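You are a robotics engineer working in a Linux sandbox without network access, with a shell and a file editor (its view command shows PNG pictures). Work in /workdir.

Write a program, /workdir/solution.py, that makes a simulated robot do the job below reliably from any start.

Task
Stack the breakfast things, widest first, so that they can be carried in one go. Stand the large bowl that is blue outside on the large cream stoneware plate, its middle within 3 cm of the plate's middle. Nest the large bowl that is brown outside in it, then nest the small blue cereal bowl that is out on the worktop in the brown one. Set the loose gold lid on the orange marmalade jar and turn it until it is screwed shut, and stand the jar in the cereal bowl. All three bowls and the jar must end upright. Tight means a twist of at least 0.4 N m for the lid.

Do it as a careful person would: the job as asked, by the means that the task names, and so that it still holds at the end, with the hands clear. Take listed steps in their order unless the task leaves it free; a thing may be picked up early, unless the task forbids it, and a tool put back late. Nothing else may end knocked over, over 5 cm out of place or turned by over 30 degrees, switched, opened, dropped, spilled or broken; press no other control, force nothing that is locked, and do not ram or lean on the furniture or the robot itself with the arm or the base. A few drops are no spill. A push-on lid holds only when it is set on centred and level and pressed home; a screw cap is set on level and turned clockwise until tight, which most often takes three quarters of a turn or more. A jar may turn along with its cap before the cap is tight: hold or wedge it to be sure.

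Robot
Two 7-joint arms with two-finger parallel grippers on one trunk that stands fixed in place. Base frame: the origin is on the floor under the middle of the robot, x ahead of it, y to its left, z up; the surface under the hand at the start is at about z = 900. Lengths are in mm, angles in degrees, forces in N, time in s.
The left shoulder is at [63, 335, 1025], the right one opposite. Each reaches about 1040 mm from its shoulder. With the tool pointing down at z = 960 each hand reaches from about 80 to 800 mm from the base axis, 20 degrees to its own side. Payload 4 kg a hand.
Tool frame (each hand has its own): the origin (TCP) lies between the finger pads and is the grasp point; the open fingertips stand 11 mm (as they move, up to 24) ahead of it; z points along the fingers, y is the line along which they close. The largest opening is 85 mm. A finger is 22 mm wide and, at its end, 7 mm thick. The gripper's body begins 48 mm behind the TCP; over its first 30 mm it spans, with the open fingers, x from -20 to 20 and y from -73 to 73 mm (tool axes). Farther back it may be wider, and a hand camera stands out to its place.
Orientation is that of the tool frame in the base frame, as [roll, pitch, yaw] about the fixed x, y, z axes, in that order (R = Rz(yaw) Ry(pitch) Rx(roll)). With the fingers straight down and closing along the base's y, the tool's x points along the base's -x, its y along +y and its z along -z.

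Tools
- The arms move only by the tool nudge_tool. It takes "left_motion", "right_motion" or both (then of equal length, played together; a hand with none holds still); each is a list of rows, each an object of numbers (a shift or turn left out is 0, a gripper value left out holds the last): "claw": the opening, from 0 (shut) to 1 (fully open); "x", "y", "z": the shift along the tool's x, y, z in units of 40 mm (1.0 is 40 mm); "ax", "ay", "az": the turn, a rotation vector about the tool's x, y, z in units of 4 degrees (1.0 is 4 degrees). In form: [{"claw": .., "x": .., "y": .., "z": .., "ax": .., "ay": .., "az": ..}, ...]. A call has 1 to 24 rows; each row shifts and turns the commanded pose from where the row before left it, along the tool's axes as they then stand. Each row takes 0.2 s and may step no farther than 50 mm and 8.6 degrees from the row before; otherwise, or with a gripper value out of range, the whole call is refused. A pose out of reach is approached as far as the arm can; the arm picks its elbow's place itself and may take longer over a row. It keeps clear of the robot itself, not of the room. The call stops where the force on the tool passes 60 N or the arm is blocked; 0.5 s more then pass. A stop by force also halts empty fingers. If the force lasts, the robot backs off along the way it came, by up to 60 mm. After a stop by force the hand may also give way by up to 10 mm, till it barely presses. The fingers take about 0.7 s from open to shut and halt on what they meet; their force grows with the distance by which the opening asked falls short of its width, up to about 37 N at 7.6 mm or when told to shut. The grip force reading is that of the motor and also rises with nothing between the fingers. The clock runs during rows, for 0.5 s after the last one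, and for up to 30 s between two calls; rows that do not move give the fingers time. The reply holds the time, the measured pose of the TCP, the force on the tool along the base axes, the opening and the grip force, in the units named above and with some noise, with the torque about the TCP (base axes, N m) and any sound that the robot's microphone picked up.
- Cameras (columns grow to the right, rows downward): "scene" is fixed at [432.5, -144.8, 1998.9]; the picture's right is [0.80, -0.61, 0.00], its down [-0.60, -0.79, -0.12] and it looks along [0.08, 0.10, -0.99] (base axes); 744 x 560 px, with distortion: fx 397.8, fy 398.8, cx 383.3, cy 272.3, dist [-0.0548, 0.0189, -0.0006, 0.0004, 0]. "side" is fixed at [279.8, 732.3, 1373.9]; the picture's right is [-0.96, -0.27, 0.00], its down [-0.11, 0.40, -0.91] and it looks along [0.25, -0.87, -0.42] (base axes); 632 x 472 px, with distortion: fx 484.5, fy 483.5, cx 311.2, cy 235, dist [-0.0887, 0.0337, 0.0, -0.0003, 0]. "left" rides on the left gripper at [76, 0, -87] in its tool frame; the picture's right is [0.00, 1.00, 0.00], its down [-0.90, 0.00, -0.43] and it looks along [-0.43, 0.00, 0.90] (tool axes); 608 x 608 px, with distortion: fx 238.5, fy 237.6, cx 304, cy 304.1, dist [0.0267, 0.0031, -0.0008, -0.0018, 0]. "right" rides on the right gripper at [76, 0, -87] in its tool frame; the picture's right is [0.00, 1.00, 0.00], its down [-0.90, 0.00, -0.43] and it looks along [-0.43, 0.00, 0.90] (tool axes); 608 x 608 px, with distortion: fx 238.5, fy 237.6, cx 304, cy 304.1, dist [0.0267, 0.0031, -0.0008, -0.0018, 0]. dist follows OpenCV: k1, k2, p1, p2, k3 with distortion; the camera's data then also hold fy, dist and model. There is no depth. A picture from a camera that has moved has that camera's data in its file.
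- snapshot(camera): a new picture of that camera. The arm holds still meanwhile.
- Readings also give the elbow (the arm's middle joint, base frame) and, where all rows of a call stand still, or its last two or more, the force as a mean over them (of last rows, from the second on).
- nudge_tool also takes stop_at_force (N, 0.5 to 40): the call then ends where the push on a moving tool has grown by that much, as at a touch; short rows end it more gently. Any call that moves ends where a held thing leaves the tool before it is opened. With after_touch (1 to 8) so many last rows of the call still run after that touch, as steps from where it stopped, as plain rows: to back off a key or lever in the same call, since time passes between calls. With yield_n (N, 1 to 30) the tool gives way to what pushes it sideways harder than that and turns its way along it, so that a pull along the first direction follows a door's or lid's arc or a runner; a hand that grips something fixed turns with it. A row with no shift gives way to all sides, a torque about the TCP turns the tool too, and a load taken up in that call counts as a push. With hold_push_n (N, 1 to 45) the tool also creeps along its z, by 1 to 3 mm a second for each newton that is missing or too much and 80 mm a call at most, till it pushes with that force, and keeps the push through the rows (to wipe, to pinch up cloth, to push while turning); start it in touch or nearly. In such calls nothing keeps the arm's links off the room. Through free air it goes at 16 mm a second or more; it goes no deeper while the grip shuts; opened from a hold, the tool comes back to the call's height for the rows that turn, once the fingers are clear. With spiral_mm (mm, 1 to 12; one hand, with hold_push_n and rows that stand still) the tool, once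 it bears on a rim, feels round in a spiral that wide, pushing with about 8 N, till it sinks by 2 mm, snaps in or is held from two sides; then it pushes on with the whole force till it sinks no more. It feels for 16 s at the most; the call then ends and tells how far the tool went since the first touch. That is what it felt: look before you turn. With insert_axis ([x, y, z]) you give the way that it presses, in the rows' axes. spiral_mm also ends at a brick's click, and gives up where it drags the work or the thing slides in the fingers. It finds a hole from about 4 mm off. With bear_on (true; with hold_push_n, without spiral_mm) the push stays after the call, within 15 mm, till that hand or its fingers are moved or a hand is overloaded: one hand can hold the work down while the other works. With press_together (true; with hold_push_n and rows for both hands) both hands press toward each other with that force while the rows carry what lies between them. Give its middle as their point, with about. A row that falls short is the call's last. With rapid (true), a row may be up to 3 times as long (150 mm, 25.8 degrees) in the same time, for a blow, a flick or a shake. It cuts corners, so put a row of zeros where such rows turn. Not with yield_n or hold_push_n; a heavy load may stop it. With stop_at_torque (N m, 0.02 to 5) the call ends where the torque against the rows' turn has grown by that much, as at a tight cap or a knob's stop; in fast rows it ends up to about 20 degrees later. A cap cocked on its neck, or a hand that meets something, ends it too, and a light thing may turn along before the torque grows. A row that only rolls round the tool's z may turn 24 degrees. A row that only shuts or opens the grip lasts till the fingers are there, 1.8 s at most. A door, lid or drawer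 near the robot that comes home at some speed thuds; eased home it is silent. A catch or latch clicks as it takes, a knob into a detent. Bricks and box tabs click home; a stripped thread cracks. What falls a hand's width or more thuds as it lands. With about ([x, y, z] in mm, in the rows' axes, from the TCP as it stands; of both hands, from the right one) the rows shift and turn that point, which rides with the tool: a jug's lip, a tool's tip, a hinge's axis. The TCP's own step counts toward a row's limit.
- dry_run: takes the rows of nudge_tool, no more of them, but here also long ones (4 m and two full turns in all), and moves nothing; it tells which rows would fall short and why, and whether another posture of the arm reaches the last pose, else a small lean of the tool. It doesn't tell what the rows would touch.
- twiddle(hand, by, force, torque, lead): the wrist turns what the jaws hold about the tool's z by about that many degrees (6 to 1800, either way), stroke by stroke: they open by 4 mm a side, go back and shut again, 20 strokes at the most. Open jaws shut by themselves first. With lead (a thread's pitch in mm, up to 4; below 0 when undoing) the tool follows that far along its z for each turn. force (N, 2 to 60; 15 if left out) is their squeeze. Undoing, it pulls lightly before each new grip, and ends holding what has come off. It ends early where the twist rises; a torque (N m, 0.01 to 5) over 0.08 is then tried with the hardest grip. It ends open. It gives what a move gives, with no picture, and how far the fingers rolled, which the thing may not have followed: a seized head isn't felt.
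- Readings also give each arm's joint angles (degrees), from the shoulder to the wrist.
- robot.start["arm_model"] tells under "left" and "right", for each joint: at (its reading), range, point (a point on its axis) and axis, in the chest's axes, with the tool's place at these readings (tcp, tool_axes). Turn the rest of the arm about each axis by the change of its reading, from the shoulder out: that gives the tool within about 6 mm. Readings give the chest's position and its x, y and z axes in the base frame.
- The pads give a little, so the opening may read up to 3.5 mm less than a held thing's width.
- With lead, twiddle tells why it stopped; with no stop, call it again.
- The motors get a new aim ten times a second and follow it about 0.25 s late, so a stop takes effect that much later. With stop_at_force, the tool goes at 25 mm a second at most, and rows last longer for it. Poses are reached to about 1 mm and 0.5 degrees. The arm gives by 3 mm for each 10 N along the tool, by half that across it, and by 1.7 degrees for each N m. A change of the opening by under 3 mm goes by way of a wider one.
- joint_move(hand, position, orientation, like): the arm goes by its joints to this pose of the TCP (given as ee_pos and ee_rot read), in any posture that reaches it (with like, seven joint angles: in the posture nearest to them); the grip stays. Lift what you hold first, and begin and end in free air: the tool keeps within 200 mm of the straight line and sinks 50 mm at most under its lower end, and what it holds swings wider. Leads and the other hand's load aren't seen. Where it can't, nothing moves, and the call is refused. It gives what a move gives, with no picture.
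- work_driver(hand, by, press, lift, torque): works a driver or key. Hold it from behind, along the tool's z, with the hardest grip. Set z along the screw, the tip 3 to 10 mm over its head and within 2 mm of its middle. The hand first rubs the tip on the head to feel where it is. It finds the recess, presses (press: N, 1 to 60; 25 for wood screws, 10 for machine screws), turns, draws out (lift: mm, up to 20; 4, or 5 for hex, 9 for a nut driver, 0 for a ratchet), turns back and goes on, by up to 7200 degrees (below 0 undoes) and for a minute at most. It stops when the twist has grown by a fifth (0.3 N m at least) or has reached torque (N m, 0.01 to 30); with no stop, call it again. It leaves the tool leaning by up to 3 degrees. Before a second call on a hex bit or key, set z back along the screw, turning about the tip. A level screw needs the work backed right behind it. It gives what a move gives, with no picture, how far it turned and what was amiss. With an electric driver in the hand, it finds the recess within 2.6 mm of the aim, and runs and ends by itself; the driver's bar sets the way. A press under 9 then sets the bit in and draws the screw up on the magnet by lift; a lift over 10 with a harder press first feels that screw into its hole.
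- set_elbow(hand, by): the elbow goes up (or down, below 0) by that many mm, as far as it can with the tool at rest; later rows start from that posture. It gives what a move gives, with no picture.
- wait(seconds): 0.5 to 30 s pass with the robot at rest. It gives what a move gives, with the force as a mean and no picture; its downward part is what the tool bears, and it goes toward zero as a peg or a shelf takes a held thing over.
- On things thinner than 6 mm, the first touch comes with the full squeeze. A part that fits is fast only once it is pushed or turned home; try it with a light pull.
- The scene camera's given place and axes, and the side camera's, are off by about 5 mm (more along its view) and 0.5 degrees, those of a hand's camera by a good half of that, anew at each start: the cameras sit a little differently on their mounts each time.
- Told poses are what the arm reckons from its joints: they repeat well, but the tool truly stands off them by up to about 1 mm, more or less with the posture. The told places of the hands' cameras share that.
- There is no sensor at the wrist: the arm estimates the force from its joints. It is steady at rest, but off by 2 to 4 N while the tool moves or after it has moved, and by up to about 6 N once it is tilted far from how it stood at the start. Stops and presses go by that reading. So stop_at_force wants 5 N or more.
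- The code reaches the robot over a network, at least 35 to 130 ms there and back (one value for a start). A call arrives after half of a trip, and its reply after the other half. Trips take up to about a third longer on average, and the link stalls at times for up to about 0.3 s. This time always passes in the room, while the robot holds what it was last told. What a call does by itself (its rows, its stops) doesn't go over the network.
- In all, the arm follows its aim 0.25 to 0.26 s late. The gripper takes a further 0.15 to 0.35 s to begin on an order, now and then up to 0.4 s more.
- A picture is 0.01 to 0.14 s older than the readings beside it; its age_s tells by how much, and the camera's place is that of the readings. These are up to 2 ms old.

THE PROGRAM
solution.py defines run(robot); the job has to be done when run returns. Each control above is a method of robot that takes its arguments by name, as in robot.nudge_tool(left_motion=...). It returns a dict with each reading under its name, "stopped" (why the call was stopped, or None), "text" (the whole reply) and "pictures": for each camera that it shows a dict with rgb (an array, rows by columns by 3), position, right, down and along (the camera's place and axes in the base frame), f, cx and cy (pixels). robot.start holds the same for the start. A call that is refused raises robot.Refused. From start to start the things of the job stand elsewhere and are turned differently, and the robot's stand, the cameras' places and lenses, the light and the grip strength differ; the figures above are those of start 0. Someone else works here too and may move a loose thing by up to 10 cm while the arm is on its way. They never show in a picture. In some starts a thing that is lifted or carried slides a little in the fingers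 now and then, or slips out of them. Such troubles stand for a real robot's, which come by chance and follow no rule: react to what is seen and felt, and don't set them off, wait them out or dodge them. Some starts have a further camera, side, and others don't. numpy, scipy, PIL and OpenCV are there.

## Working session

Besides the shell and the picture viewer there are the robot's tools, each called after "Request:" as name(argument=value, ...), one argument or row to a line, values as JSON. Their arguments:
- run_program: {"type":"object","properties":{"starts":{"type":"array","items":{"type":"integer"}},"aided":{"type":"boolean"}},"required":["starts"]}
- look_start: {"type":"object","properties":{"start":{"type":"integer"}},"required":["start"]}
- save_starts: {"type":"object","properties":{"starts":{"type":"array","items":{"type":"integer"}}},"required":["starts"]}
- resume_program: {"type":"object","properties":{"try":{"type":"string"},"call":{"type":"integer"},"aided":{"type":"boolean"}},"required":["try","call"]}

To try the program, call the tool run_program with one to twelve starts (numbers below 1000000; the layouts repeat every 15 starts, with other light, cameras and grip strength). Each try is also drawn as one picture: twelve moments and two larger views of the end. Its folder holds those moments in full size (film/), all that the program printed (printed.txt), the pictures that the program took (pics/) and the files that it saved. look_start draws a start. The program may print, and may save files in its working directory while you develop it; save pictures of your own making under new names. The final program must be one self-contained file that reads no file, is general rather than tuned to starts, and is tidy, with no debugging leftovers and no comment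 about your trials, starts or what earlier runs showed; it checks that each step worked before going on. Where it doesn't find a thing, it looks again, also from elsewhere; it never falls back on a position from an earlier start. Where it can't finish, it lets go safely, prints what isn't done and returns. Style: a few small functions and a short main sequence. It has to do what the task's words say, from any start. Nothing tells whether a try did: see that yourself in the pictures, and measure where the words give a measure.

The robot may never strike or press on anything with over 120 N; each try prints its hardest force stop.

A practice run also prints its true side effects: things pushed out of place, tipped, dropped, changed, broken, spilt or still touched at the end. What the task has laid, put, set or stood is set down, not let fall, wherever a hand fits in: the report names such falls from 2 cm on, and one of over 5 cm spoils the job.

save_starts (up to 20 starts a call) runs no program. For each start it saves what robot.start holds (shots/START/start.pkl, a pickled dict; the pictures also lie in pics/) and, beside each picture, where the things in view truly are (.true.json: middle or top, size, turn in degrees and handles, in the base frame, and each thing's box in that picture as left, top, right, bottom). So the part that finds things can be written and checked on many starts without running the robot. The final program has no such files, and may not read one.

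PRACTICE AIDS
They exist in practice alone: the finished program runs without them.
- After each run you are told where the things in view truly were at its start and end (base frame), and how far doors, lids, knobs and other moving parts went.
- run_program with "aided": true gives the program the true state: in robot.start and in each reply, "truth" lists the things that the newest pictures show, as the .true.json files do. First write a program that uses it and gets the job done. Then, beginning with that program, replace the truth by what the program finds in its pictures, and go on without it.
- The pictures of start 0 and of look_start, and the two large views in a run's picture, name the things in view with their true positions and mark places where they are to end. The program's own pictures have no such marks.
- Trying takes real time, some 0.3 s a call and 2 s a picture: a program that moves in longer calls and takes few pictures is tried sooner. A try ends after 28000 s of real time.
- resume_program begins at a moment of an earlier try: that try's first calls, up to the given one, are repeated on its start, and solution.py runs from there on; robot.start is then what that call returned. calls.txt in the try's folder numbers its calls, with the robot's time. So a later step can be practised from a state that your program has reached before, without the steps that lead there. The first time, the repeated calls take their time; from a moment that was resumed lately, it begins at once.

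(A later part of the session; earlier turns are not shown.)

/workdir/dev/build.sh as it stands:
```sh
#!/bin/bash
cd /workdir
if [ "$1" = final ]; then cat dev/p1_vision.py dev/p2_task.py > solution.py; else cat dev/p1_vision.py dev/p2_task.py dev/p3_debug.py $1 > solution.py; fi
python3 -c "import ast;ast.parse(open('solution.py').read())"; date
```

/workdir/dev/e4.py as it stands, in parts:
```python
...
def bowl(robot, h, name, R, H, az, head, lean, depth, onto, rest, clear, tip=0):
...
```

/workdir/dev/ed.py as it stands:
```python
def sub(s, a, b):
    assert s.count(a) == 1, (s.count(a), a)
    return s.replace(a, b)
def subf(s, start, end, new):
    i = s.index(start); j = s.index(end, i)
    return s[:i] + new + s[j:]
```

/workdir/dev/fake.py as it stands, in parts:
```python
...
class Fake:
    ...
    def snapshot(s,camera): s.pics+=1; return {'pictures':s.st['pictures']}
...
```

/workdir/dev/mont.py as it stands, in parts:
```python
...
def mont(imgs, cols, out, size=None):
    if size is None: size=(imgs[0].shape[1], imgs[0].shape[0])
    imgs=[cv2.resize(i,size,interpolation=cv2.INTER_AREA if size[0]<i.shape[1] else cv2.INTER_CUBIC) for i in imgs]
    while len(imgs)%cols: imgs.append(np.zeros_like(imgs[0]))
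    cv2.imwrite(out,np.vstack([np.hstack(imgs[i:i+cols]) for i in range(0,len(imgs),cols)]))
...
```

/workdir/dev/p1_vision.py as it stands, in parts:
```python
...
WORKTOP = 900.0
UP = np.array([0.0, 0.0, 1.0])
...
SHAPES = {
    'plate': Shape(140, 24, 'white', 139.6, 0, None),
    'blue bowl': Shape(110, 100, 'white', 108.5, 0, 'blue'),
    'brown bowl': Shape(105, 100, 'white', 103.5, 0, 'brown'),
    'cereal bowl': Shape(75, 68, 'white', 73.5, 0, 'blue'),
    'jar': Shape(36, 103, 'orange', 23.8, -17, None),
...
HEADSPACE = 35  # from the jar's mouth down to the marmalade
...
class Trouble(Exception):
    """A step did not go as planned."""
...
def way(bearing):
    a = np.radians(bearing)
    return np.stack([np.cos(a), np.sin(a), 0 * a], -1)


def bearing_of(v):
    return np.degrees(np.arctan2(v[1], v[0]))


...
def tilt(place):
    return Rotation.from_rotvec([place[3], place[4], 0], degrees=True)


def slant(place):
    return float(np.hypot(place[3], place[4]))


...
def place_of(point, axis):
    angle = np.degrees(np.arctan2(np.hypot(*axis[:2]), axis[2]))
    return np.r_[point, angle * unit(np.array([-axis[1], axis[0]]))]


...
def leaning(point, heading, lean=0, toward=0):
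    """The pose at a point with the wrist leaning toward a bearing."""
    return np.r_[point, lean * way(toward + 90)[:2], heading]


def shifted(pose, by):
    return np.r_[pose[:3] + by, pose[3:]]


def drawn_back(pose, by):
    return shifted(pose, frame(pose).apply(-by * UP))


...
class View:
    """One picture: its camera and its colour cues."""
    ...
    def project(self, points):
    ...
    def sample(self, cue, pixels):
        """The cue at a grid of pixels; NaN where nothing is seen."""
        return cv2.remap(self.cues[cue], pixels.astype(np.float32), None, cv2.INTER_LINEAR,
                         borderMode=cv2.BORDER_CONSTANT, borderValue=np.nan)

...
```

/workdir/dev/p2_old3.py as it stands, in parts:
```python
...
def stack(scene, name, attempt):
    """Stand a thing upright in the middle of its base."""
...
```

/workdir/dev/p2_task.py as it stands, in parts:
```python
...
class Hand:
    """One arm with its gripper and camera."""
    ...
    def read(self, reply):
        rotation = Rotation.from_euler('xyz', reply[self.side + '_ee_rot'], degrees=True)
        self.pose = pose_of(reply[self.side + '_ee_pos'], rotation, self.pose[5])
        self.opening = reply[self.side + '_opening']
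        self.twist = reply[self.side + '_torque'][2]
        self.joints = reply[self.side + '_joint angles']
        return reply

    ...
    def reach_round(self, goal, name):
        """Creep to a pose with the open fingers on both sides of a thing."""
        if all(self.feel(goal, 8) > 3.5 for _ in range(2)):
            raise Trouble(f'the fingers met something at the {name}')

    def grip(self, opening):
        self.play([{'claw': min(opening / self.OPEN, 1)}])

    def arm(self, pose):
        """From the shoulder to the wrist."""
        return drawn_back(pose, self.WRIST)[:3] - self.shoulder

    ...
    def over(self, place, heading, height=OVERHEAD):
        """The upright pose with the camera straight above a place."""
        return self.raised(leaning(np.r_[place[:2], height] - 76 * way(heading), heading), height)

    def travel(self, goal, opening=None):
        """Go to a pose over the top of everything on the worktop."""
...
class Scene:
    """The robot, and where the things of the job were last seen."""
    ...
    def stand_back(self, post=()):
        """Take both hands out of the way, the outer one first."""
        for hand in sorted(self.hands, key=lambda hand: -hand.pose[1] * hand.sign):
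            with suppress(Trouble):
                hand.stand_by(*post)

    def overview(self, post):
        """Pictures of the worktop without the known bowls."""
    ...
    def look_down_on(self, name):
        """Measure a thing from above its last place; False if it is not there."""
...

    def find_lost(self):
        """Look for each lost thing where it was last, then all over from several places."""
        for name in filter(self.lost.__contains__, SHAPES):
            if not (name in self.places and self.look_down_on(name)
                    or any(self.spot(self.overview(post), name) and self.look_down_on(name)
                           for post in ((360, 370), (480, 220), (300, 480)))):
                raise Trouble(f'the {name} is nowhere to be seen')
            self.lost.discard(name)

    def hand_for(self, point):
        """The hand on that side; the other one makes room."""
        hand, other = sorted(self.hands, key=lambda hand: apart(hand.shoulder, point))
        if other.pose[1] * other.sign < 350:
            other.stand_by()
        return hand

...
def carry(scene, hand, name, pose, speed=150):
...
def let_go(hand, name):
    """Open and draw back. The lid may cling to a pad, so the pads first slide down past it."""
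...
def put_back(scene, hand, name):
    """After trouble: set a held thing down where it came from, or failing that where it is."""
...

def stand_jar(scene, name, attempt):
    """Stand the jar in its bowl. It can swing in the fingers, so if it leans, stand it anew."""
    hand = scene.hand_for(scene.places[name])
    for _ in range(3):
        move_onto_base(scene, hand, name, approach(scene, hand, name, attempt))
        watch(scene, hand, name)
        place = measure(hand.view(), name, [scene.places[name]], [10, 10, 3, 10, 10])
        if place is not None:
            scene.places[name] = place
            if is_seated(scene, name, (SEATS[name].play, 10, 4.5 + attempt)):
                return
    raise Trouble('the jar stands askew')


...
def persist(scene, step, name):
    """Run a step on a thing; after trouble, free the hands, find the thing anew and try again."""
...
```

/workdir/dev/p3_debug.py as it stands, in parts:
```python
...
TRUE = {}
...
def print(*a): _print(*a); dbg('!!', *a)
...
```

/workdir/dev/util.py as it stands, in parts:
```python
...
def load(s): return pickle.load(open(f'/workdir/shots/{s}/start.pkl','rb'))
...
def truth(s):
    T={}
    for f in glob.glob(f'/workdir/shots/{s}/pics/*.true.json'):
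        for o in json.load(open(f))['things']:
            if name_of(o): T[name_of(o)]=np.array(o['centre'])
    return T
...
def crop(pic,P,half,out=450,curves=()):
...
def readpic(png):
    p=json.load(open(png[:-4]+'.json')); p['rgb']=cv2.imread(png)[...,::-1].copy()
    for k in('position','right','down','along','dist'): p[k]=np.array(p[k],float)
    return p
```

```bash
cd /workdir; cat dev/util.py dev/ed.py; for f in dev/x1.py dev/x2.py dev/x3.py dev/e12.py; do echo "--- $f"; head -40 $f; done; python3 - <<'E'
import pickle,glob,json,numpy as np
s=pickle.load(open('shots/0/start.pkl','rb'))
for side in ('left','right'):
    m=s['arm_model'][side]
    print(side, {k:(v if k!='joints' else '') for k,v in m.items()} if isinstance(m,dict) else m)
    if 'joints' in m:
        for j in m['joints']: print(j)
print(sorted(glob.glob('shots/*'))[:50]); print(glob.glob('shots/0/pics/*'))
E
```

```text
import pickle, json, glob, cv2, numpy as np
def load(s): return pickle.load(open(f'/workdir/shots/{s}/start.pkl','rb'))
def name_of(o):
    if 'centre' not in o: return None
    n=o['name']
    if n=='serving bowl': return 'blue' if max(o['size'][:2])>215 else 'brown'
    return {'large stoneware plate':'plate','cereal bowl':'cereal','orange marmalade jar':'jar','lid':'lid'}.get(n,n)
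def truth(s):
    T={}
    for f in glob.glob(f'/workdir/shots/{s}/pics/*.true.json'):
        for o in json.load(open(f))['things']:
            if name_of(o): T[name_of(o)]=np.array(o['centre'])
    return T
def project(pic,P):
    P=np.asarray(P,float)
    d=P-np.array(pic['position'])
    z=d@np.array(pic['along']); x=d@np.array(pic['right'])/z; y=d@np.array(pic['down'])/z
    k1,k2,p1,p2,k3=pic['dist']; r=x*x+y*y; g=1+r*(k1+r*(k2+r*k3))
    return np.stack([pic['f']*(x*g+2*p1*x*y+p2*(r+2*x*x))+pic['cx'],pic['fy']*(y*g+p1*(r+2*y*y)+2*p2*x*y)+pic['cy']],-1)
def circ(c,r,z,n=90):
    a=np.linspace(0,2*np.pi,n,endpoint=False)
    return np.stack([c[0]+r*np.cos(a),c[1]+r*np.sin(a),np.full(n,z)],1)
def crop(pic,P,half,out=450,curves=()):
    u,v=project(pic,P); k=out/(2*half)
    M=np.array([[k,0,out/2-k*u],[0,k,out/2-k*v]])
    im=cv2.warpAffine(np.ascontiguousarray(pic['rgb'][...,::-1]),M,(out,out),flags=cv2.INTER_CUBIC)
    for C in curves:
        for q in project(pic,C):
            q=M@[q[0],q[1],1]
            if abs(q).max()<5000: cv2.circle(im,(int(round(q[0])),int(round(q[1]))),1,(0,255,0),-1)
    return im
def readpic(png):
    p=json.load(open(png[:-4]+'.json')); p['rgb']=cv2.imread(png)[...,::-1].copy()
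    for k in('position','right','down','along','dist'): p[k]=np.array(p[k],float)
    return p
def sub(s, a, b):
    assert s.count(a) == 1, (s.count(a), a)
    return s.replace(a, b)
def subf(s, start, end, new):
    i = s.index(start); j = s.index(end, i)
    return s[:i] + new + s[j:]
--- dev/x1.py

def run(robot):
    robot = Spy(robot); h = Hand(robot, 'left')
    def show(tag):
        robot.snapshot(camera='left')
        print(tag, h.pose[:3], h.opening, _true('lid'), _true('jar'))
    show('a')
    h.grip(h.opening + 4); show('b')
    h.feel(shifted(h.pose, -3 * UP), 8); print(robot.last['stopped']); show('c')
    h.grip(85); show('d')
    h.move(shifted(h.pose, 55 * UP), 80); show('e')
--- dev/x2.py

def _run(robot):
    scene = Scene(robot)
    scene.lost = set(scene.places)
    for post in ((360, 370), (480, 220), (300, 480)):
        scene.overview(post)
    T = {n: np.r_[o['centre'][:2], WORKTOP + SHAPES[n].height, 0, 0] for n, o in TRUE.items()}
    scene.places.update({n: p + [12, -12, 0, 0, 0] for n, p in T.items()})
    out = []
    for n in T:
        ok = scene.look_down_on(n)
        out.append(f'{n[:3]} {int(ok)} {np.round(scene.places[n][:3] - T[n][:3]).astype(int).tolist()}')
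    dbg('LD', '; '.join(out))
--- dev/x3.py

def _run(robot):
    global release_place, is_seated
    scene = Scene(robot)
    rp, seated = release_place, is_seated
    off = 24 * way(float(robot.start['left_ee_pos'][0]) * 77 % 360)
    release_place = lambda *a: shifted(rp(*a), off)
    is_seated = lambda s, n, l: seated(s, n, (40, 20, 20))
    persist(scene, stack_bowl, 'blue bowl')
    release_place, is_seated = rp, seated
    print('off', np.round(scene.places['blue bowl'][:2] - scene.places['plate'][:2]))
    scene.places['blue bowl'][:2] = scene.places['plate'][:2]
    print(persist(scene, stack_bowl, 'brown bowl'))
--- dev/e12.py

def run(robot):
    r = Spy(robot); hand = Hand(r, 'left'); hand.pose[5] = (hand.pose[5] + 180) % 360 - 180
    name = 'closed jar'; place = np.array([435, -41, 1060, 0, 0.]); hand.view()
    def looks():
        for out, up, lean in ((70, 95, 25), (90, 70, 35), (100, 50, 45), (110, 40, 55)):
            hand.move(leaning(place[:3] + out * way(160) + up * UP, -20, lean, 160))
            v = hand.view(); p = measure(v, name, [place], [10, 10, 3, 10, 10])
            print(out, up, lean, 'angle', round(np.degrees(np.arctan2(apart(v.eye, place), v.eye[2] - place[2]))), p, _true(name))
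    looks()
    hand.move(leaning(place[:3] + 70 * UP, 70))
    hand.move(leaning(place[:3] + 20 * UP, 70), 100)
    hand.reach_round(leaning(place[:3] - 32 * UP, 70), name)
    hand.grip(0); r.snapshot(camera='left'); print('gripped', hand.opening, _true(name), _true('jar'))
    hand.move(shifted(hand.pose, 5 * UP), 40); r.snapshot(camera='left'); print('lifted', hand.opening, _true(name), _true('jar'))
    hand.feel(shifted(hand.pose, -10 * UP), 6); hand.grip(85); hand.move(shifted(hand.pose, 100 * UP), 100)
    looks()
left {'at': [33.09, 2.87, 3.02, 70.35, -0.16, 106.79, 149.87], 'range': [[-175.0, 175.0], [-126.0, 126.0], [-175.0, 175.0], [2.0, 145.0], [-175.0, 175.0], [-117.0, 117.0], [-175.0, 175.0]], 'point': [[60.0, 330.0, -128.4], [62.9, 334.5, 0.0], [75.2, 334.1, 210.1], [80.9, 322.8, 420.2], [250.3, 217.2, 480.4], [337.9, 166.2, 511.0], [337.8, 166.0, 343.5]], 'axis': [[0.0, 0.0, -1.0], [0.546, 0.8378, 0.0], [0.0419, -0.0273, 0.9987], [0.5011, 0.8654, 0.0026], [0.8281, -0.4804, 0.2888], [0.5018, 0.865, -0.0001], [-0.0001, 0.0, -1.0]], 'slides': [False, False, False, False, False, False, False], 'tcp': [337.8, 166.0, 201.5], 'tool_axes': [[-1.0, -0.0002, 0.0001], [-0.0002, 1.0, 0.0], [-0.0001, 0.0, -1.0]]}
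right {'at': [26.14, -0.75, -1.93, 80.73, -0.05, 100.1, 151.89], 'range': [[-175.0, 175.0], [-126.0, 126.0], [-175.0, 175.0], [2.0, 145.0], [-175.0, 175.0], [-117.0, 117.0], [-175.0, 175.0]], 'point': [[60.0, -330.0, -128.4], [62.4, -334.8, 0.0], [62.7, -341.8, 210.4], [57.3, -337.3, 420.7], [235.4, -235.1, 457.0], [327.3, -185.9, 475.4], [327.0, -185.8, 308.0]], 'axis': [[0.0, 0.0, 1.0], [-0.4405, 0.8977, 0.0], [0.0117, 0.0057, -0.9999], [-0.4704, 0.8824, -0.0004], [-0.8689, -0.4633, -0.174], [-0.4706, 0.8824, 0.0005], [0.0015, 0.0002, 1.0]], 'slides': [False, False, False, False, False, False, False], 'tcp': [326.8, -185.8, 165.9], 'tool_axes': [[-1.0, 0.0006, 0.0015], [0.0006, 1.0, -0.0002], [-0.0015, -0.0002, -1.0]]}
['shots/0', 'shots/1', 'shots/10', 'shots/11', 'shots/12', 'shots/13', 'shots/14', 'shots/15', 'shots/16', 'shots/17', 'shots/18', 'shots/19', 'shots/2', 'shots/20', 'shots/21', 'shots/22', 'shots/23', 'shots/24', 'shots/25', 'shots/26', 'shots/27', 'shots/28', 'shots/29', 'shots/3', 'shots/30', 'shots/31', 'shots/32', 'shots/33', 'shots/34', 'shots/35', 'shots/36', 'shots/37', 'shots/38', 'shots/39', 'shots/4', 'shots/40', 'shots/41', 'shots/42', 'shots/43', 'shots/44', 'shots/45', 'shots/46', 'shots/47', 'shots/48', 'shots/49', 'shots/5', 'shots/50', 'shots/51', 'shots/52', 'shots/53']
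['shots/0/pics/000_scene.png', 'shots/0/pics/000_left.json', 'shots/0/pics/000_left.png', 'shots/0/pics/000_side.true.json', 'shots/0/pics/000_scene.json', 'shots/0/pics/000_scene.true.json', 'shots/0/pics/000_right.true.json', 'shots/0/pics/000_right.png', 'shots/0/pics/000_left.true.json', 'shots/0/pics/000_side.json', 'shots/0/pics/000_right.json', 'shots/0/pics/000_side.png']
```

```bash
cd /workdir; python3 - <<'E'
import sys; sys.path.insert(0,'dev')
from util import *
for s in range(15):
    T=truth(s)
    if 'lid' not in T: print(s,'nolid'); continue
    m=min(T['blue'],T['brown'],key=lambda p:np.hypot(*(p-T['lid'])[:2]))
    spot=m[:2]+[45,10*np.sign(m[1])]
    near=sorted([(round(np.hypot(*(p[:2]-spot))),n,p[:2].astype(int).tolist()) for n,p in T.items() if n not in('blue','brown','cereal','jar','lid','plate')])[:3]
    print(s,'spot',spot,'plate',T['plate'][:2],near)
E
python3 - <<'E'
import cv2
im=cv2.imread('/workdir/runs/036_start30020/pics/263_left.png')
cv2.imwrite('/workdir/tmp/ov.png',cv2.resize(im[0:260,130:430],None,fx=3,fy=3,interpolation=cv2.INTER_CUBIC))
E
```

```text
0 spot [465. 180.] plate [ 440. -100.] [(212, 'mug', [400, 382])]
1 spot [502. 241.] plate [427. -60.] [(217, 'mug', [400, 432])]
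2 spot [515. 280.] plate [490.   0.] [(212, 'mug', [450, 482])]
3 spot [385. 193.] plate [ 390. -100.] [(192, 'mug', [350, 382])]
4 spot [515. 230.] plate [468. -63.] [(212, 'mug', [450, 432])]
5 spot [404. 244.] plate [390. -50.] [(196, 'mug', [350, 432])]
6 spot [465. 230.] plate [440. -50.] [(212, 'mug', [400, 432])]
7 spot [465. 230.] plate [440. -50.] [(212, 'mug', [400, 432])]
8 spot [422. 242.] plate [440. -50.] [(191, 'mug', [400, 432])]
9 spot [443. 235.] plate [390. -50.] [(218, 'mug', [350, 432])]
10 spot [415. 230.] plate [390. -50.] [(212, 'mug', [350, 432]), (663, 'notepad', [547, -420])]
11 spot [460. 159.] plate [ 433. -158.] [(231, 'mug', [400, 382])]
12 spot [415. 230.] plate [390. -50.] [(212, 'mug', [350, 432]), (663, 'notepad', [547, -420])]
13 nolid
14 spot [441. 180.] plate [ 440. -100.] [(206, 'mug', [400, 382])]
```

View /workdir/tmp/ov.png

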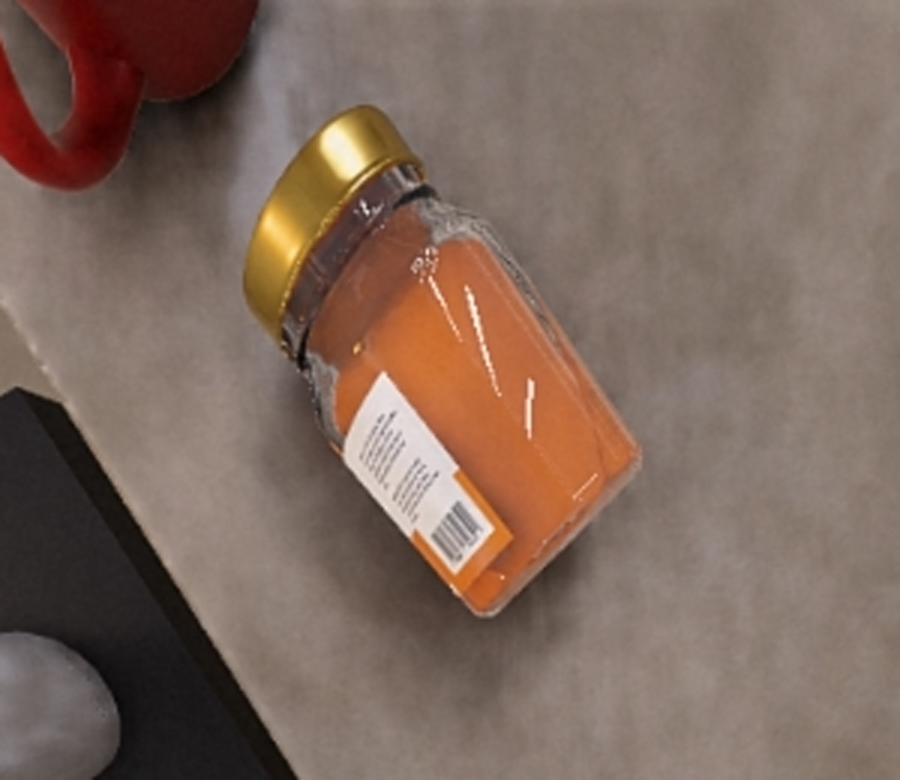

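```bash
cd /workdir; cp dev/p1_vision.py dev/p1_vision.bak036; cp dev/p2_task.py dev/p2_task.bak036
cat >> dev/p1_vision.py <<'E'


def search_lying(views, name, middle, spread, cell=3.0):
    """Like search, for the closed jar on its side: a gold band at the end of an orange body."""
    shape = SHAPES[name]
    x, y = np.meshgrid(*[np.arange(-spread, spread, cell)] * 2)
    grid = np.stack([middle[0] + x, middle[1] + y, 0 * x + WORKTOP + shape.radius], -1)
    cues = np.array([[view.sample(cue, view.project(grid)) for cue in ('gold', 'orange')]
                     for view in views])
    gold, orange = np.nansum(cues, 0) / np.maximum(np.isfinite(cues).sum(0), 1)
    span = np.arange(-(shape.height // cell) - 4, shape.height // cell + 5) * cell
    offsets = np.dstack(np.meshgrid(span, span))

    def contrast(cue, mouth, first, last, radius):
        behind, aside = -offsets @ way(mouth)[:2], np.abs(offsets @ way(mouth + 90)[:2])
        beyond = np.max([first - behind, behind - last, aside - radius], 0)
        inside, margin = beyond < 0, np.abs(beyond - 6) < 6
        return np.maximum(cv2.filter2D(cue, -1, inside / inside.sum() - margin / margin.sum()), 0)

    mouths = range(0, 360, 5)
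    score = np.array([contrast(gold, mouth, 0, shape.depth, shape.edge)
                      * contrast(orange, mouth, HEADSPACE, shape.height, shape.radius)
                      for mouth in mouths]) ** 0.5
    turn, row, column = np.unravel_index(np.argmax(score), score.shape)
    return place_of(grid[row, column], way(mouths[turn])), score.max()
E
cat > dev/tl.py <<'E'
import sys,glob,time; sys.path.insert(0,'dev')
from util import readpic
from p1_vision import *
np.set_printoptions(precision=0,suppress=True)
F=sorted(glob.glob('runs/036_start30020/pics/*.png'))
V={f.split('/')[-1][:-4]:View(readpic(f)) for f in F[:4]+F[46:47]+F[50:72]}
K=list(V)
for k in K:
    t=time.time(); p,s=search_lying([V[k]],'closed jar',[404,244],350)
    print(k,p[:3],round(bearing_of(tilt(p).apply(UP))),round(s,2),round(time.time()-t,1))
for i,k in enumerate(K):
    if 'scene' in k:
        p,s=search_lying([V[q] for q in K[i-2:i+1]],'closed jar',[404,244],350)
        print('3',k,p[:3],round(bearing_of(tilt(p).apply(UP))),round(s,2))
E
python3 dev/tl.py; python3 - <<'E'
import sys,glob; sys.path.insert(0,'/workdir/dev')
from util import *; from mont import mont
F=sorted(glob.glob('/workdir/runs/036_start30020/pics/*left.png'))
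F=[f for f in F if int(f.split('/')[-1][:3])>=263]
mont([crop(readpic(f),[364,323,936],70,200) for f in F[:16]],8,'/workdir/tmp/ov.png',(195,195))
E
```

```text
000_left [540.  50. 936.] 165 0.2 0.4
000_right [573. 164. 936.] 45 0.04 0.3
000_scene [573. 155. 936.] 85 0.08 0.3
000_side [552. 215. 936.] 85 0.17 0.3
248_left [588. 395. 936.] -10 0.01 0.3
263_left [345. 383. 936.] 105 0.48 0.3
266_left [348. 371. 936.] 105 0.42 0.3
267_right [318. 389. 936.] 130 0.06 0.3
268_scene [336. 386. 936.] 105 0.46 0.3
271_left [345. 380. 936.] 105 0.51 0.3
272_right [363. 341. 936.] 110 0.09 0.3
273_scene [309. 374. 936.] 120 0.29 0.3
276_left [345. 380. 936.] 110 0.35 0.3
277_right [321. 359. 936.] 150 0.1 0.3
278_scene [336. 386. 936.] 105 0.45 0.3
283_left [345. 383. 936.] 105 0.48 0.3
285_left [348. 371. 936.] 105 0.42 0.3
286_right [384. 344. 936.] 90 0.07 0.3
287_scene [336. 386. 936.] 105 0.46 0.3
290_left [345. 380. 936.] 105 0.51 0.3
291_right [363. 341. 936.] 110 0.07 0.3
292_scene [309. 374. 936.] 120 0.29 0.3
295_left [345. 380. 936.] 110 0.34 0.3
296_right [321. 359. 936.] 150 0.07 0.3
297_scene [336. 386. 936.] 105 0.45 0.3
302_left [345. 383. 936.] 105 0.47 0.3
304_left [348. 371. 936.] 105 0.43 0.3
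3 000_scene [555. 131. 936.] 95 0.12
3 268_scene [348. 368. 936.] 110 0.21
3 273_scene [345. 383. 936.] 105 0.23
3 278_scene [342. 386. 936.] 105 0.27
3 287_scene [348. 368. 936.] 110 0.21
3 292_scene [345. 383. 936.] 105 0.23
3 297_scene [339. 383. 936.] 110 0.27
```

View /workdir/tmp/ov.png

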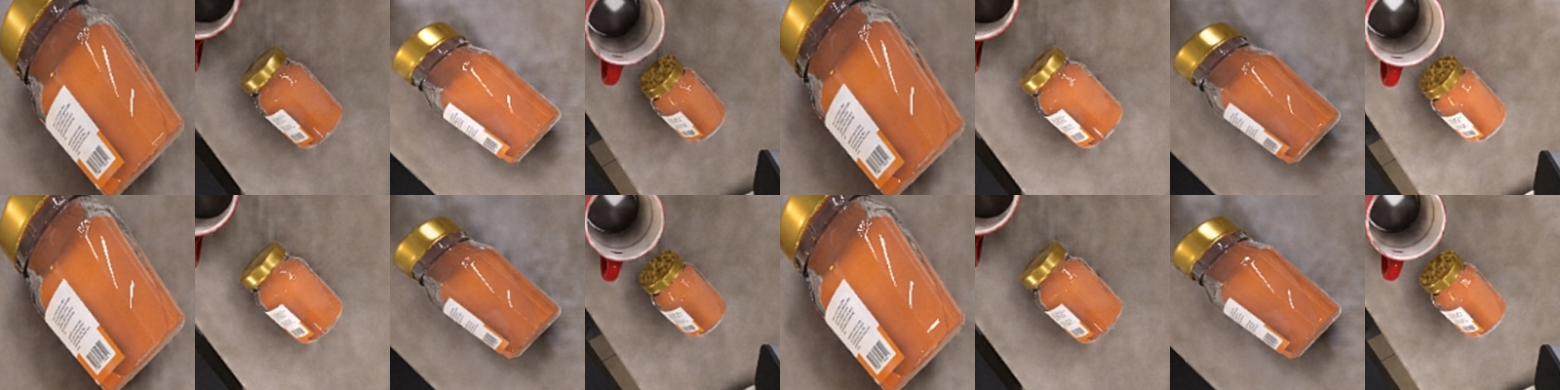

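```bash
cd /workdir; cp dev/p1_vision.bak036 dev/p1_vision.py
cat >> dev/p1_vision.py <<'E'


def search_lying(view, middle, spread, cell=3.0):
    """Like search, for the closed jar on its side: a gold band at the end of an orange body."""
    shape, mouths = SHAPES['closed jar'], range(0, 360, 5)
    x, y = np.meshgrid(*[np.arange(-spread - shape.height, spread + shape.height, cell)] * 2)
    grid = np.stack([middle[0] + x, middle[1] + y, 0 * x + WORKTOP + shape.radius], -1)
    span = np.arange(-(shape.height // cell) - 6, shape.height // cell + 7) * cell
    offsets = np.dstack(np.meshgrid(span, span))

    def contrast(cue, first, last, radius):
        values = np.nan_to_num(view.sample(cue, view.project(grid)))
        for mouth in mouths:
            behind, aside = -offsets @ way(mouth)[:2], np.abs(offsets @ way(mouth + 90)[:2])
            beyond = np.max([first - behind, behind - last, aside - radius], 0)
            inside, margin = beyond < 0, np.abs(beyond - 6) < 6
            yield cv2.filter2D(values, -1, inside / inside.sum() - margin / margin.sum()).clip(0)

    score = np.sqrt([band * body for band, body in zip(
        contrast('gold', 0, shape.depth, shape.edge),
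        contrast('orange', HEADSPACE, shape.height, shape.radius))])
    best = np.unravel_index(np.argmax(score), score.shape)
    return place_of(grid[best[1:]], way(mouths[best[0]])), score[best]
E
python3 - <<'E'
import sys; sys.path.insert(0,'dev')
from ed import *
s=open('dev/p2_task.bak036').read()
s=subf(s,"    def find_lost(self):","    def hand_for",'''    def find_lying(self, views, name):
        """Search round its last place for the jar on its side, then measure it from above."""
        place, score = max((search_lying(view, self.places[name], 300) for view in views),
                           key=lambda found: found[1])
        if score > 0.25:
            hand = self.hand_for(place)
            hand.travel(hand.over(place[:3] - tilt(place).apply(20 * UP), 65 * hand.sign),
                        hand.OPEN)
            place, score = search_lying(hand.view(), place, 40, 1.5)
        if score > 0.25:
            self.places[name] = place
        return score > 0.25

    def look_round(self, name, post):
        views = self.overview(post)
        return (self.spot(views, name) and self.look_down_on(name)
                or name == 'closed jar' and self.find_lying(views, name))

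    def find_lost(self):
        """Look for each lost thing where it was last, then all over from several places."""
        posts = (360, 370), (480, 220), (300, 480)
        for name in filter(self.lost.__contains__, SHAPES):
            if not (name in self.places and self.look_down_on(name)
                    or any(self.look_round(name, post) for post in posts)):
                raise Trouble(f'the {name} is nowhere to be seen')
            self.lost.discard(name)

''')
s=sub(s,'''def stand_jar(scene, name, attempt):
    """Stand the jar in its bowl. It can swing in the fingers, so if it leans, stand it anew."""
''','''def right_jar(scene, name):
    """Take the jar that lies on its side from above, and stand it up where it stood before."""
    place, home = scene.places[name], scene.homes[name]
    mouth = bearing_of(tilt(place).apply(UP))
    flip = 0 if abs(mouth) < 45 else 180  # where the wrist allows it, the camera is on top
    pose = leaning(place[:3] - 38 * way(mouth) + 2 * UP, mouth - flip * np.sign(mouth), 30, mouth)
    hand = min(scene.hands, key=lambda hand: abs(np.linalg.norm(hand.arm(pose)) - 480))
    scene.stand_back()
    hand.travel(drawn_back(pose, 130), hand.OPEN)
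    hand.reach_round(pose, name)
    hand.grip(0)
    hand.taken_from, hand.hold = home, hand.opening
    side, point = np.sign(home[1]), home[:3] + 10 * UP
    carry(scene, hand, name, shifted(pose, 40 * UP), 100)
    carry(scene, hand, name, np.r_[point, pose[3:]], 100)
    carry(scene, hand, name, leaning(point, (55 - flip) * side, 60, 235 * side))
    put_back(scene, hand, name)
    let_go(hand, name)
    scene.lost.add(name)
    scene.find_lost()


def stand_jar(scene, name, attempt):
    """Stand the jar in its bowl. It can swing in the fingers, so if it leans, stand it anew."""
    if slant(scene.places[name]) > 45:
        right_jar(scene, name)
''')
open('dev/p2_task.py','w').write(s)
E
cat > dev/x4.py <<'E'

def setup(robot):
    scene = Scene.__new__(Scene)
    scene.robot = robot; scene.hands = [Hand(robot, 'left'), Hand(robot, 'right')]
    for h in scene.hands: h.pose[5] = (h.pose[5] + 180) % 360 - 180
    robot.snapshot(camera='scene'); robot.snapshot(camera='right')
    scene.places = {n: np.r_[TRUE[n]['centre'][:2], TRUE[n]['centre'][2] + SHAPES[n].height / 2, 0, 0]
                    for n in ('plate', 'blue bowl', 'brown bowl', 'cereal bowl')}
    scene.lost, scene.lid_turn = set(), 0
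    return scene

def _run(robot):
    scene = setup(robot); name = 'closed jar'
    scene.places[name] = np.array([404, 244, 1007, 0, 0.]); scene.homes = {name: scene.places[name]}
    scene.lost.add(name)
    print(persist(scene, stand_jar, name)); scene.stand_back()
E
dev/build.sh dev/x4.py
```

```text
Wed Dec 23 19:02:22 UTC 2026
```

Request:
resume_program(
  try="036_start30020",
  call=225,
  aided=true,
)

```text
start 30020: the program ran to its end; ended at 570 s after 102 calls; force stops 0; side effects: dirty mug was pushed out of place; picture: runs/037_start30020/film.png
truly, at the start (base frame, mm): serving bowl middle [359.0, 234.0, 950.0], turned 92.0 degrees; large stoneware plate middle [390.0, -50.0, 912.0], turned -90.0 degrees; serving bowl middle [339.0, -441.0, 950.0], turned -97.0 degrees; serving bowl top [359.0, 234.0, 908.0], turned 92.0 degrees; cereal bowl middle [730.0, 181.0, 934.0], turned 12.0 degrees; serving bowl brown top [339.0, -441.0, 908.0], turned -97.0 degrees; orange marmalade jar middle [580.0, 40.0, 951.0], turned -90.0 degrees; dirty bowl top [730.0, 181.0, 908.0], turned 12.0 degrees; lid middle [580.0, 180.0, 907.0], turned -90.0 degrees; mug middle [350.0, 432.0, 947.0], turned -90.0 degrees; notepad middle [547.0, -420.0, 904.0], turned -90.0 degrees
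truly, at the end (base frame, mm): serving bowl middle [388.0, -52.0, 958.0], turned 31.0 degrees; large stoneware plate middle [390.0, -50.0, 912.0], turned -90.0 degrees; serving bowl middle [386.0, -55.0, 987.0], turned -78.0 degrees; cereal bowl middle [382.0, -47.0, 979.0], turned -10.0 degrees; serving bowl brown top [386.0, -57.0, 945.0], turned -78.0 degrees; orange marmalade jar middle [382.0, -45.0, 1004.0], turned -168.0 degrees; dirty bowl top [381.0, -48.0, 953.0], turned -10.0 degrees; mug middle [324.0, 455.0, 947.0], turned -127.0 degrees; lid middle [383.0, -44.0, 1052.0], turned -72.0 degrees; notepad middle [547.0, -420.0, 904.0], turned -90.0 degrees; sink plug middle [530.0, 495.0, 914.0], turned -90.0 degrees; mug middle [575.0, -590.0, 947.0], turned -120.0 degrees; sponge middle [652.0, 413.0, 916.0]; block of cheese middle [672.0, -449.0, 924.0], turned -70.0 degrees; saucer middle [672.0, -447.0, 910.0], turned -90.0 degrees
truly, parts that move: washing-up liquid flip lid turns from 0 (shut) to 150 (open) degrees: -0 at the start, -0 to -0 on the way, -0 at the end; spray bottle trigger turns from 0 (shut) to 20 (open) degrees: -0 at the start, -0 to -0 on the way, -0 at the end
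Trouble: the fingers met something at the closed jar
Trouble: the fingers met something at the closed jar
True
```

```bash
cd /workdir; cut -c1-210 runs/037_start30020/dbg.txt | grep -v "snap\|stand_by\|    S " | sed -n 1,80p
```

```text
#3 383.5 l move<travel [ 329.3  194.7 1116.3] F [-0.1  3.  -1.9] Tz 0.08 o 84.7 0.2 j [96, 38, 123, 97, -32, 104, -40]  
    M closed jar [ 404.  244. 1007.    0.    0.] -> None seen 0.50 match 0.17 n3 TRUE [351 369 936] top 943.0 tilt 90 yaw 16.0
#5 385.9 l move<travel [ 360.3  371.  1219.8] F [ 0.9  0.6 -0.3] Tz -0.21 o 85.3 0.0 j [92, 17, 137, 84, -24, 103, -26]  
#6 392.4 l stand_back<overview [ 360.1  369.9 1219.8] F [ 1.1  2.5 -0.9] Tz -0.23 o 84.7 0.1 j [-6, -8, 9, 83, -7, 95, -51]  
#10 396.1 l move<travel [ 308.8  297.8 1109.8] F [ 0.4 -0.4 -0.8] Tz 0.13 o 84.7 0.2 j [0, -8, -6, 102, -1, 86, -71]  
#11 397.1 l move<travel [ 309.8  298.  1109.7] F [-0.5  0.2 -1.2] Tz 0.04 o 84.7 0.0 j [0, -8, -6, 102, -1, 86, -70]  
#13 399.5 l move<travel [ 360.5  370.2 1221. ] F [-0.5  0.1 -1.2] Tz -0.06 o 84.7 0.1 j [-6, -8, 8, 83, -7, 95, -51]  
#14 402.9 l move<travel [ 350.9  384.1 1165.3] F [1.  0.8 0.9] Tz -0.09 o 84.7 0.0 j [-4, -6, 24, 93, -17, 92, 32]  
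#15 406.4 l move<travel [ 341.3  398.3 1110.1] F [-0.2  2.4  0.5] Tz -0.08 o 84.7 0.0 j [-8, 2, 36, 101, -27, 93, 121]  
#16 408.0 l move<travel [ 340.7  399.  1050. ] F [0.7 1.7 1.7] Tz -0.09 o 84.7 0.1 j [-10, 5, 36, 110, -28, 84, 128]  
#17 413.9 l feel<<genexpr> [355.8 342.1 949. ] F [2.3 0.1 1. ] Tz -0.29 o 84.7 0.1 j [-6, 11, 31, 125, -37, 63, 134] TOUCH 
#18 415.1 l feel<<genexpr> [356.4 342.4 948.3] F [3.  0.9 1.5] Tz -0.34 o 84.7 0.0 j [-6, 11, 30, 125, -37, 63, 134] TOUCH 
!! Trouble: the fingers met something at the closed jar
#19 415.9 l grip<let_go [355.6 342.3 948.8] F [ 2.  -0.9  2.5] Tz -0.24 o 84.7 0.0 j [-6, 11, 30, 125, -37, 64, 134]  
#20 418.7 l move<let_go [ 341.9  392.7 1037.5] F [ 1.8  1.2 -1.7] Tz -0.27 o 85.3 0.1 j [-11, 6, 34, 111, -29, 82, 129]  
#21 420.0 l move<travel [ 342.4  392.1 1110.3] F [1.4 3.8 0.1] Tz -0.34 o 84.7 0.0 j [-10, 2, 33, 101, -27, 93, 120]  
#22 423.4 l move<travel [ 308.   358.3 1113.8] F [-0.2  3.6 -0.1] Tz -0.05 o 84.7 0.2 j [-6, -9, 16, 104, -13, 87, 28]  
#23 426.8 l move<travel [ 273.4  323.4 1116.9] F [ 0.9  2.2 -0.8] Tz -0.1 o 84.7 0.0 j [-13, -14, -10, 105, -2, 89, -62]  
#24 427.9 l move<travel [ 273.4  323.3 1116.9] F [ 0.6  1.8 -0.7] Tz -0.1 o 84.7 0.1 j [-13, -14, -10, 105, -2, 89, -62]  
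    M closed jar [ 348.   372.5 1007.     0.     0. ] -> None seen 1.00 match 0.22 n3 TRUE [351 369 936] top 943.0 tilt 90 yaw 16.0
#26 429.8 l move<travel [ 360.1  370.2 1219.3] F [ 0.6  1.4 -0.4] Tz -0.14 o 84.7 0.0 j [-16, -8, 0, 83, -8, 95, -50]  
#30 433.3 l move<travel [ 309.8  297.2 1109.8] F [ 2.1  3.  -0.5] Tz -0.02 o 84.7 0.0 j [-10, -8, -14, 102, -2, 86, -69]  
#31 434.4 l move<travel [ 310.1  297.6 1110.2] F [ 1.4  2.2 -0.3] Tz -0.07 o 84.7 0.0 j [-10, -8, -14, 102, -2, 86, -68]  
#33 436.6 l move<travel [ 360.7  369.9 1220.6] F [ 0.4  1.  -2.1] Tz -0.17 o 85.3 0.1 j [-16, -8, 1, 83, -8, 95, -50]  
#34 440.1 l move<travel [ 351.4  384.2 1165.3] F [ 1.3 -0.1  1. ] Tz -0.05 o 84.7 0.0 j [-14, -5, 16, 93, -18, 92, 34]  
#35 443.5 l move<travel [ 342.2  399.8 1109.6] F [ 1.1  2.  -0.6] Tz -0.23 o 84.7 0.1 j [-18, 2, 25, 100, -27, 93, 121]  
#36 445.1 l move<travel [ 341.8  399.  1050.4] F [0.9 2.8 0.4] Tz -0.08 o 84.7 0.1 j [-19, 5, 26, 109, -28, 84, 128]  
#37 451.0 l feel<<genexpr> [358.  342.8 949.2] F [-0.3  0.8  0.6] Tz -0.13 o 84.7 0.1 j [-14, 11, 20, 124, -36, 62, 132] TOUCH 
#38 452.2 l feel<<genexpr> [358.4 342.3 948.4] F [1.4 0.2 4.6] Tz -0.21 o 84.7 0.0 j [-14, 11, 20, 124, -36, 61, 131] TOUCH 
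!! Trouble: the fingers met something at the closed jar
#39 453.0 l grip<let_go [357.6 342.3 948.9] F [ 0.6 -0.3  5.4] Tz -0.14 o 84.7 0.1 j [-15, 11, 20, 124, -36, 62, 132]  
#40 455.9 l move<let_go [ 344.1  392.6 1038.1] F [ 1.1  1.8 -1.3] Tz -0.26 o 85.3 0.0 j [-20, 5, 24, 111, -29, 81, 128]  
#41 457.1 l move<travel [ 344.4  393.2 1109.9] F [ 0.5  3.  -0.6] Tz -0.07 o 85.3 0.1 j [-19, 2, 23, 101, -27, 92, 120]  
#42 460.6 l move<travel [ 351.9  381.3 1164. ] F [ 2.8  3.9 -0.8] Tz -0.28 o 84.7 0.1 j [-15, -5, 14, 93, -18, 92, 34]  
#43 464.1 l move<travel [ 359.8  370.9 1220.1] F [ 0.2  2.  -1.5] Tz -0.13 o 84.7 0.1 j [-16, -8, 0, 83, -9, 95, -50]  
#44 465.7 l move<travel [ 274.9  323.1 1117.6] F [3.1 1.3 0.4] Tz -0.02 o 84.7 0.1 j [-13, -14, -10, 105, -3, 89, -62]  
#45 466.8 l move<travel [ 274.5  324.2 1116.9] F [ 2.   1.6 -0.1] Tz 0.02 o 84.7 0.1 j [-13, -14, -10, 105, -3, 89, -62]  
    M closed jar [ 349.   373.5 1007.     0.     0. ] -> None seen 1.00 match 0.20 n3 TRUE [351 369 936] top 943.0 tilt 90 yaw 16.0
#47 468.8 l move<travel [ 360.4  369.7 1219.9] F [ 0.9  2.  -1.3] Tz -0.18 o 84.7 0.0 j [-16, -8, 0, 83, -8, 95, -50]  
#51 472.3 l move<travel [ 308.   295.2 1109.6] F [ 0.4  2.5 -0.4] Tz -0.09 o 84.7 0.0 j [-10, -9, -14, 102, -2, 86, -69]  
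#52 473.4 l move<travel [ 308.3  295.1 1110.7] F [-0.4  1.5 -1. ] Tz -0.17 o 85.3 0.0 j [-10, -8, -14, 102, -2, 86, -69]  
#54 475.6 l move<travel [ 358.8  371.  1219.8] F [-1.6  1.5 -2.1] Tz -0.03 o 84.7 0.0 j [-16, -8, 1, 83, -9, 95, -50]  
#55 479.1 l move<travel [ 350.3  385.2 1164.7] F [ 0.9  1.2 -0.4] Tz -0.26 o 84.7 0.0 j [-14, -6, 16, 93, -18, 92, 34]  
#56 482.5 l move<travel [ 341.6  398.5 1109.9] F [2.1 0.7 0.8] Tz -0.19 o 84.7 0.1 j [-18, 2, 26, 101, -27, 93, 121]  
#57 484.2 l move<travel [ 341.4  399.1 1050.5] F [3.  2.9 0.7] Tz -0.3 o 84.7 0.1 j [-19, 5, 26, 109, -28, 84, 127]  
#58 490.1 l feel<<genexpr> [356.6 341.3 948.2] F [1.1 1.  2.5] Tz -0.21 o 84.7 0.1 j [-14, 11, 21, 124, -36, 62, 132] TOUCH 
#59 491.3 l feel<<genexpr> [358.8 337.6 938.8] F [1.7 1.  4. ] Tz -0.25 o 84.7 0.0 j [-14, 12, 20, 126, -38, 60, 133]  
#60 493.1 l grip<right_jar [358.4 337.5 938.5] F [1.8 1.  2.6] Tz -0.24 o 71.6 22.8 j [-14, 12, 20, 126, -38, 60, 134]  
#61 494.7 l move<carry [357.9 336.8 977.7] F [ 0.1  3.5 -5.2] Tz -0.21 o 71.3 21.8 j [-14, 8, 20, 122, -34, 66, 127]  
#62 497.2 l move<carry [ 404.  243. 1017.] F [ 1.   2.8 -3.6] Tz -0.11 o 71.3 21.7 j [-1, 5, 12, 116, -35, 63, 105]  
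#63 501.0 l move<carry [ 403.8  243.5 1016.6] F [ 0.8  3.4 -4.8] Tz -0.12 o 71.3 21.8 j [18, -1, -13, 118, 25, 52, 56]  
#64 504.6 l move<carry [ 404.2  244.5 1017.3] F [-0.1  1.6 -6.2] Tz -0.03 o 71.3 21.9 j [41, 24, -22, 117, 57, 87, 32]  
#65 505.6 l move<carry [ 402.6  241.3 1017.6] F [ 1.4  1.1 -6.1] Tz 0.1 o 71.3 21.3 j [42, 24, -22, 117, 57, 88, 32]  
#66 508.9 l feel<put_back [403.1 242.3 972.7] F [-0.8 -0.1 -5.9] Tz -0.05 o 71.3 21.3 j [43, 30, -21, 120, 59, 84, 24] TOUCH 
#67 510.1 l feel<put_back [402.6 242.  972.5] F [ 0.6 -0.4 -5.8] Tz 0.14 o 70.8 21.4 j [43, 30, -21, 120, 59, 84, 24] TOUCH 
#68 511.4 l grip<let_go [402.6 241.9 972.6] F [ 0.4  0.2 -1.4] Tz 0.08 o 85.3 0.0 j [43, 30, -21, 120, 59, 84, 24]  
#69 514.2 l move<let_go [ 350.7  167.8 1024.5] F [ 1.5  1.6 -1.8] Tz 0.02 o 85.3 0.1 j [52, 29, -24, 108, 50, 98, 28]  
#70 515.6 l move<travel [ 350.3  168.4 1110.5] F [ 0.7 -0.2 -3. ] Tz 0.21 o 85.3 0.0 j [51, 21, -25, 101, 50, 107, 40]  
#71 520.2 l move<travel [ 340.2  180.5 1113.4] F [-0.3  0.1 -1. ] Tz 0.08 o 85.3 0.0 j [43, 4, -13, 97, 29, 90, -29]  
#72 524.9 l move<travel [ 329.3  194.5 1116.5] F [ 0.3 -0.1 -1.1] Tz -0.06 o 85.3 0.0 j [27, -2, 0, 95, 0, 86, -92]  
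#73 525.9 l move<travel [ 328.4  194.7 1117.6] F [ 0.8  0.7 -2.1] Tz -0.03 o 85.3 0.0 j [27, -2, 0, 95, 0, 87, -91]  
    M closed jar [ 403.8  243.5 1007.     0.     0. ] -> [ 416.2  260.5 1004.    -0.    -0. ] seen 1.00 match 0.98 n3 TRUE [418 261 999] top 1006.0 tilt 0 yaw -67.0
#75 531.0 l move<travel [ 383.6  288.4 1109.1] F [ 1.4  1.5 -1.2] Tz -0.14 o 85.3 0.1 j [34, -16, 33, 111, -8, 63, 42]  
#76 532.6 l move<travel [ 382.8  287.8 1055.1] F [2.  1.7 0.5] Tz -0.23 o 85.3 0.0 j [34, -14, 36, 120, -11, 53, 47]  
    M closed jar [ 416.2  260.5 1004.    -0.    -0. ] -> [ 417.2  261.6 1003.9   -0.    -0. ] seen 1.00 match 1.00 n1 TRUE [418 261 999] top 1006.0 tilt 0 yaw -67.0
#78 534.1 l move<pick_up [ 397.2  279.4 1021.2] F [-0.2  1.6  1.6] Tz -0.13 o 85.3 0.1 j [36, -9, 38, 124, -16, 46, 52]  
#79 537.4 l feel<<genexpr> [414.8 262.6 969.7] F [-0.4  3.2  0.6] Tz -0.15 o 85.3 0.1 j [37, 0, 42, 128, -30, 37, 67]  
#80 539.1 l grip<pick_up [415.1 263.2 971. ] F [ 0.3  2.8 -0.3] Tz -0.29 o 71.6 22.0 j [37, 0, 42, 128, -30, 37, 67]  
#81 540.2 l move<carry [414.3 262.5 990.7] F [ 2.2  2.3 -6.6] Tz -0.34 o 71.6 22.8 j [38, -3, 41, 126, -24, 40, 60]  
    H closed jar [ 416.4  260.9 1023.6   -0.    -0. ] -> [ 416.5  260.6 1025.3   -0.     0. ] seen 0.40 match 1.00 n1 TRUE [ 417  260 1019] top 1026.0 tilt 0 yaw -68.0
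#83 541.4 l move<carry [ 415.1  262.5 1012. ] F [ 2.7  1.5 -7.4] Tz -0.34 o 71.6 22.8 j [37, -5, 39, 123, -20, 43, 55]  
    H closed jar [ 417.3  260.6 1046.6   -0.     0. ] -> [ 417.   260.2 1046.6   -0.     0. ] seen 0.40 match 0.98 n1 TRUE [ 417  260 1041] top 1048.0 tilt 0 yaw -68.0
#85 543.1 l move<carry [ 415.2  263.3 1055.3] F [ 1.6  2.  -6.3] Tz -0.43 o 71.6 22.9 j [36, -8, 36, 117, -14, 51, 47]  
    H closed jar [ 417.1  261.  1089.9   -0.     0. ] -> [ 417.2  261.1 1089.7   -0.     0. ] seen 0.42 match 0.98 n1 TRUE [ 418  261 1084] top 1091.0 tilt 0 yaw -68.0
#87 545.4 l move<carry [ 414.7  263.  1139.4] F [ 2.6  0.7 -7.5] Tz -0.18 o 71.6 22.3 j [38, -11, 33, 103, -9, 66, 38]  
    H closed jar [ 416.7  260.8 1173.8   -0.     0. ] -> [ 417.   260.6 1173.9   -0.     0. ] seen 0.42 match 0.98 n1 TRUE [ 417  260 1168] top 1175.0 tilt 0 yaw -68.0
#89 549.7 l move<carry [ 380.3  -45.1 1139.7] F [ 0.9  3.9 -4.5] Tz -0.25 o 71.3 22.7 j [53, 7, 0, 87, 6, 61, -14]  
    H closed jar [ 382.6  -47.5 1174.2    0.1   -0. ] -> [ 382.5  -47.  1172.2    0.1   -0. ] seen 0.43 match 1.00 n1 TRUE [ 382  -48 1166] top 1173.0 tilt 0 yaw -71.0
    M brown bowl [ 386.  -55. 1037.    0.    0.] -> [ 386.2  -53.4 1037.2   -0.     0. ] seen 0.54 match 1.00 n1 TRUE [386 -55 987] top 1037.0 tilt 3 yaw -78.0
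#91 551.8 l move<carry [ 379.7  -43.2 1060.8] F [ 2.6  3.9 -3.6] Tz -0.3 o 71.3 21.8 j [52, 9, -1, 100, 8, 47, -17]  
```

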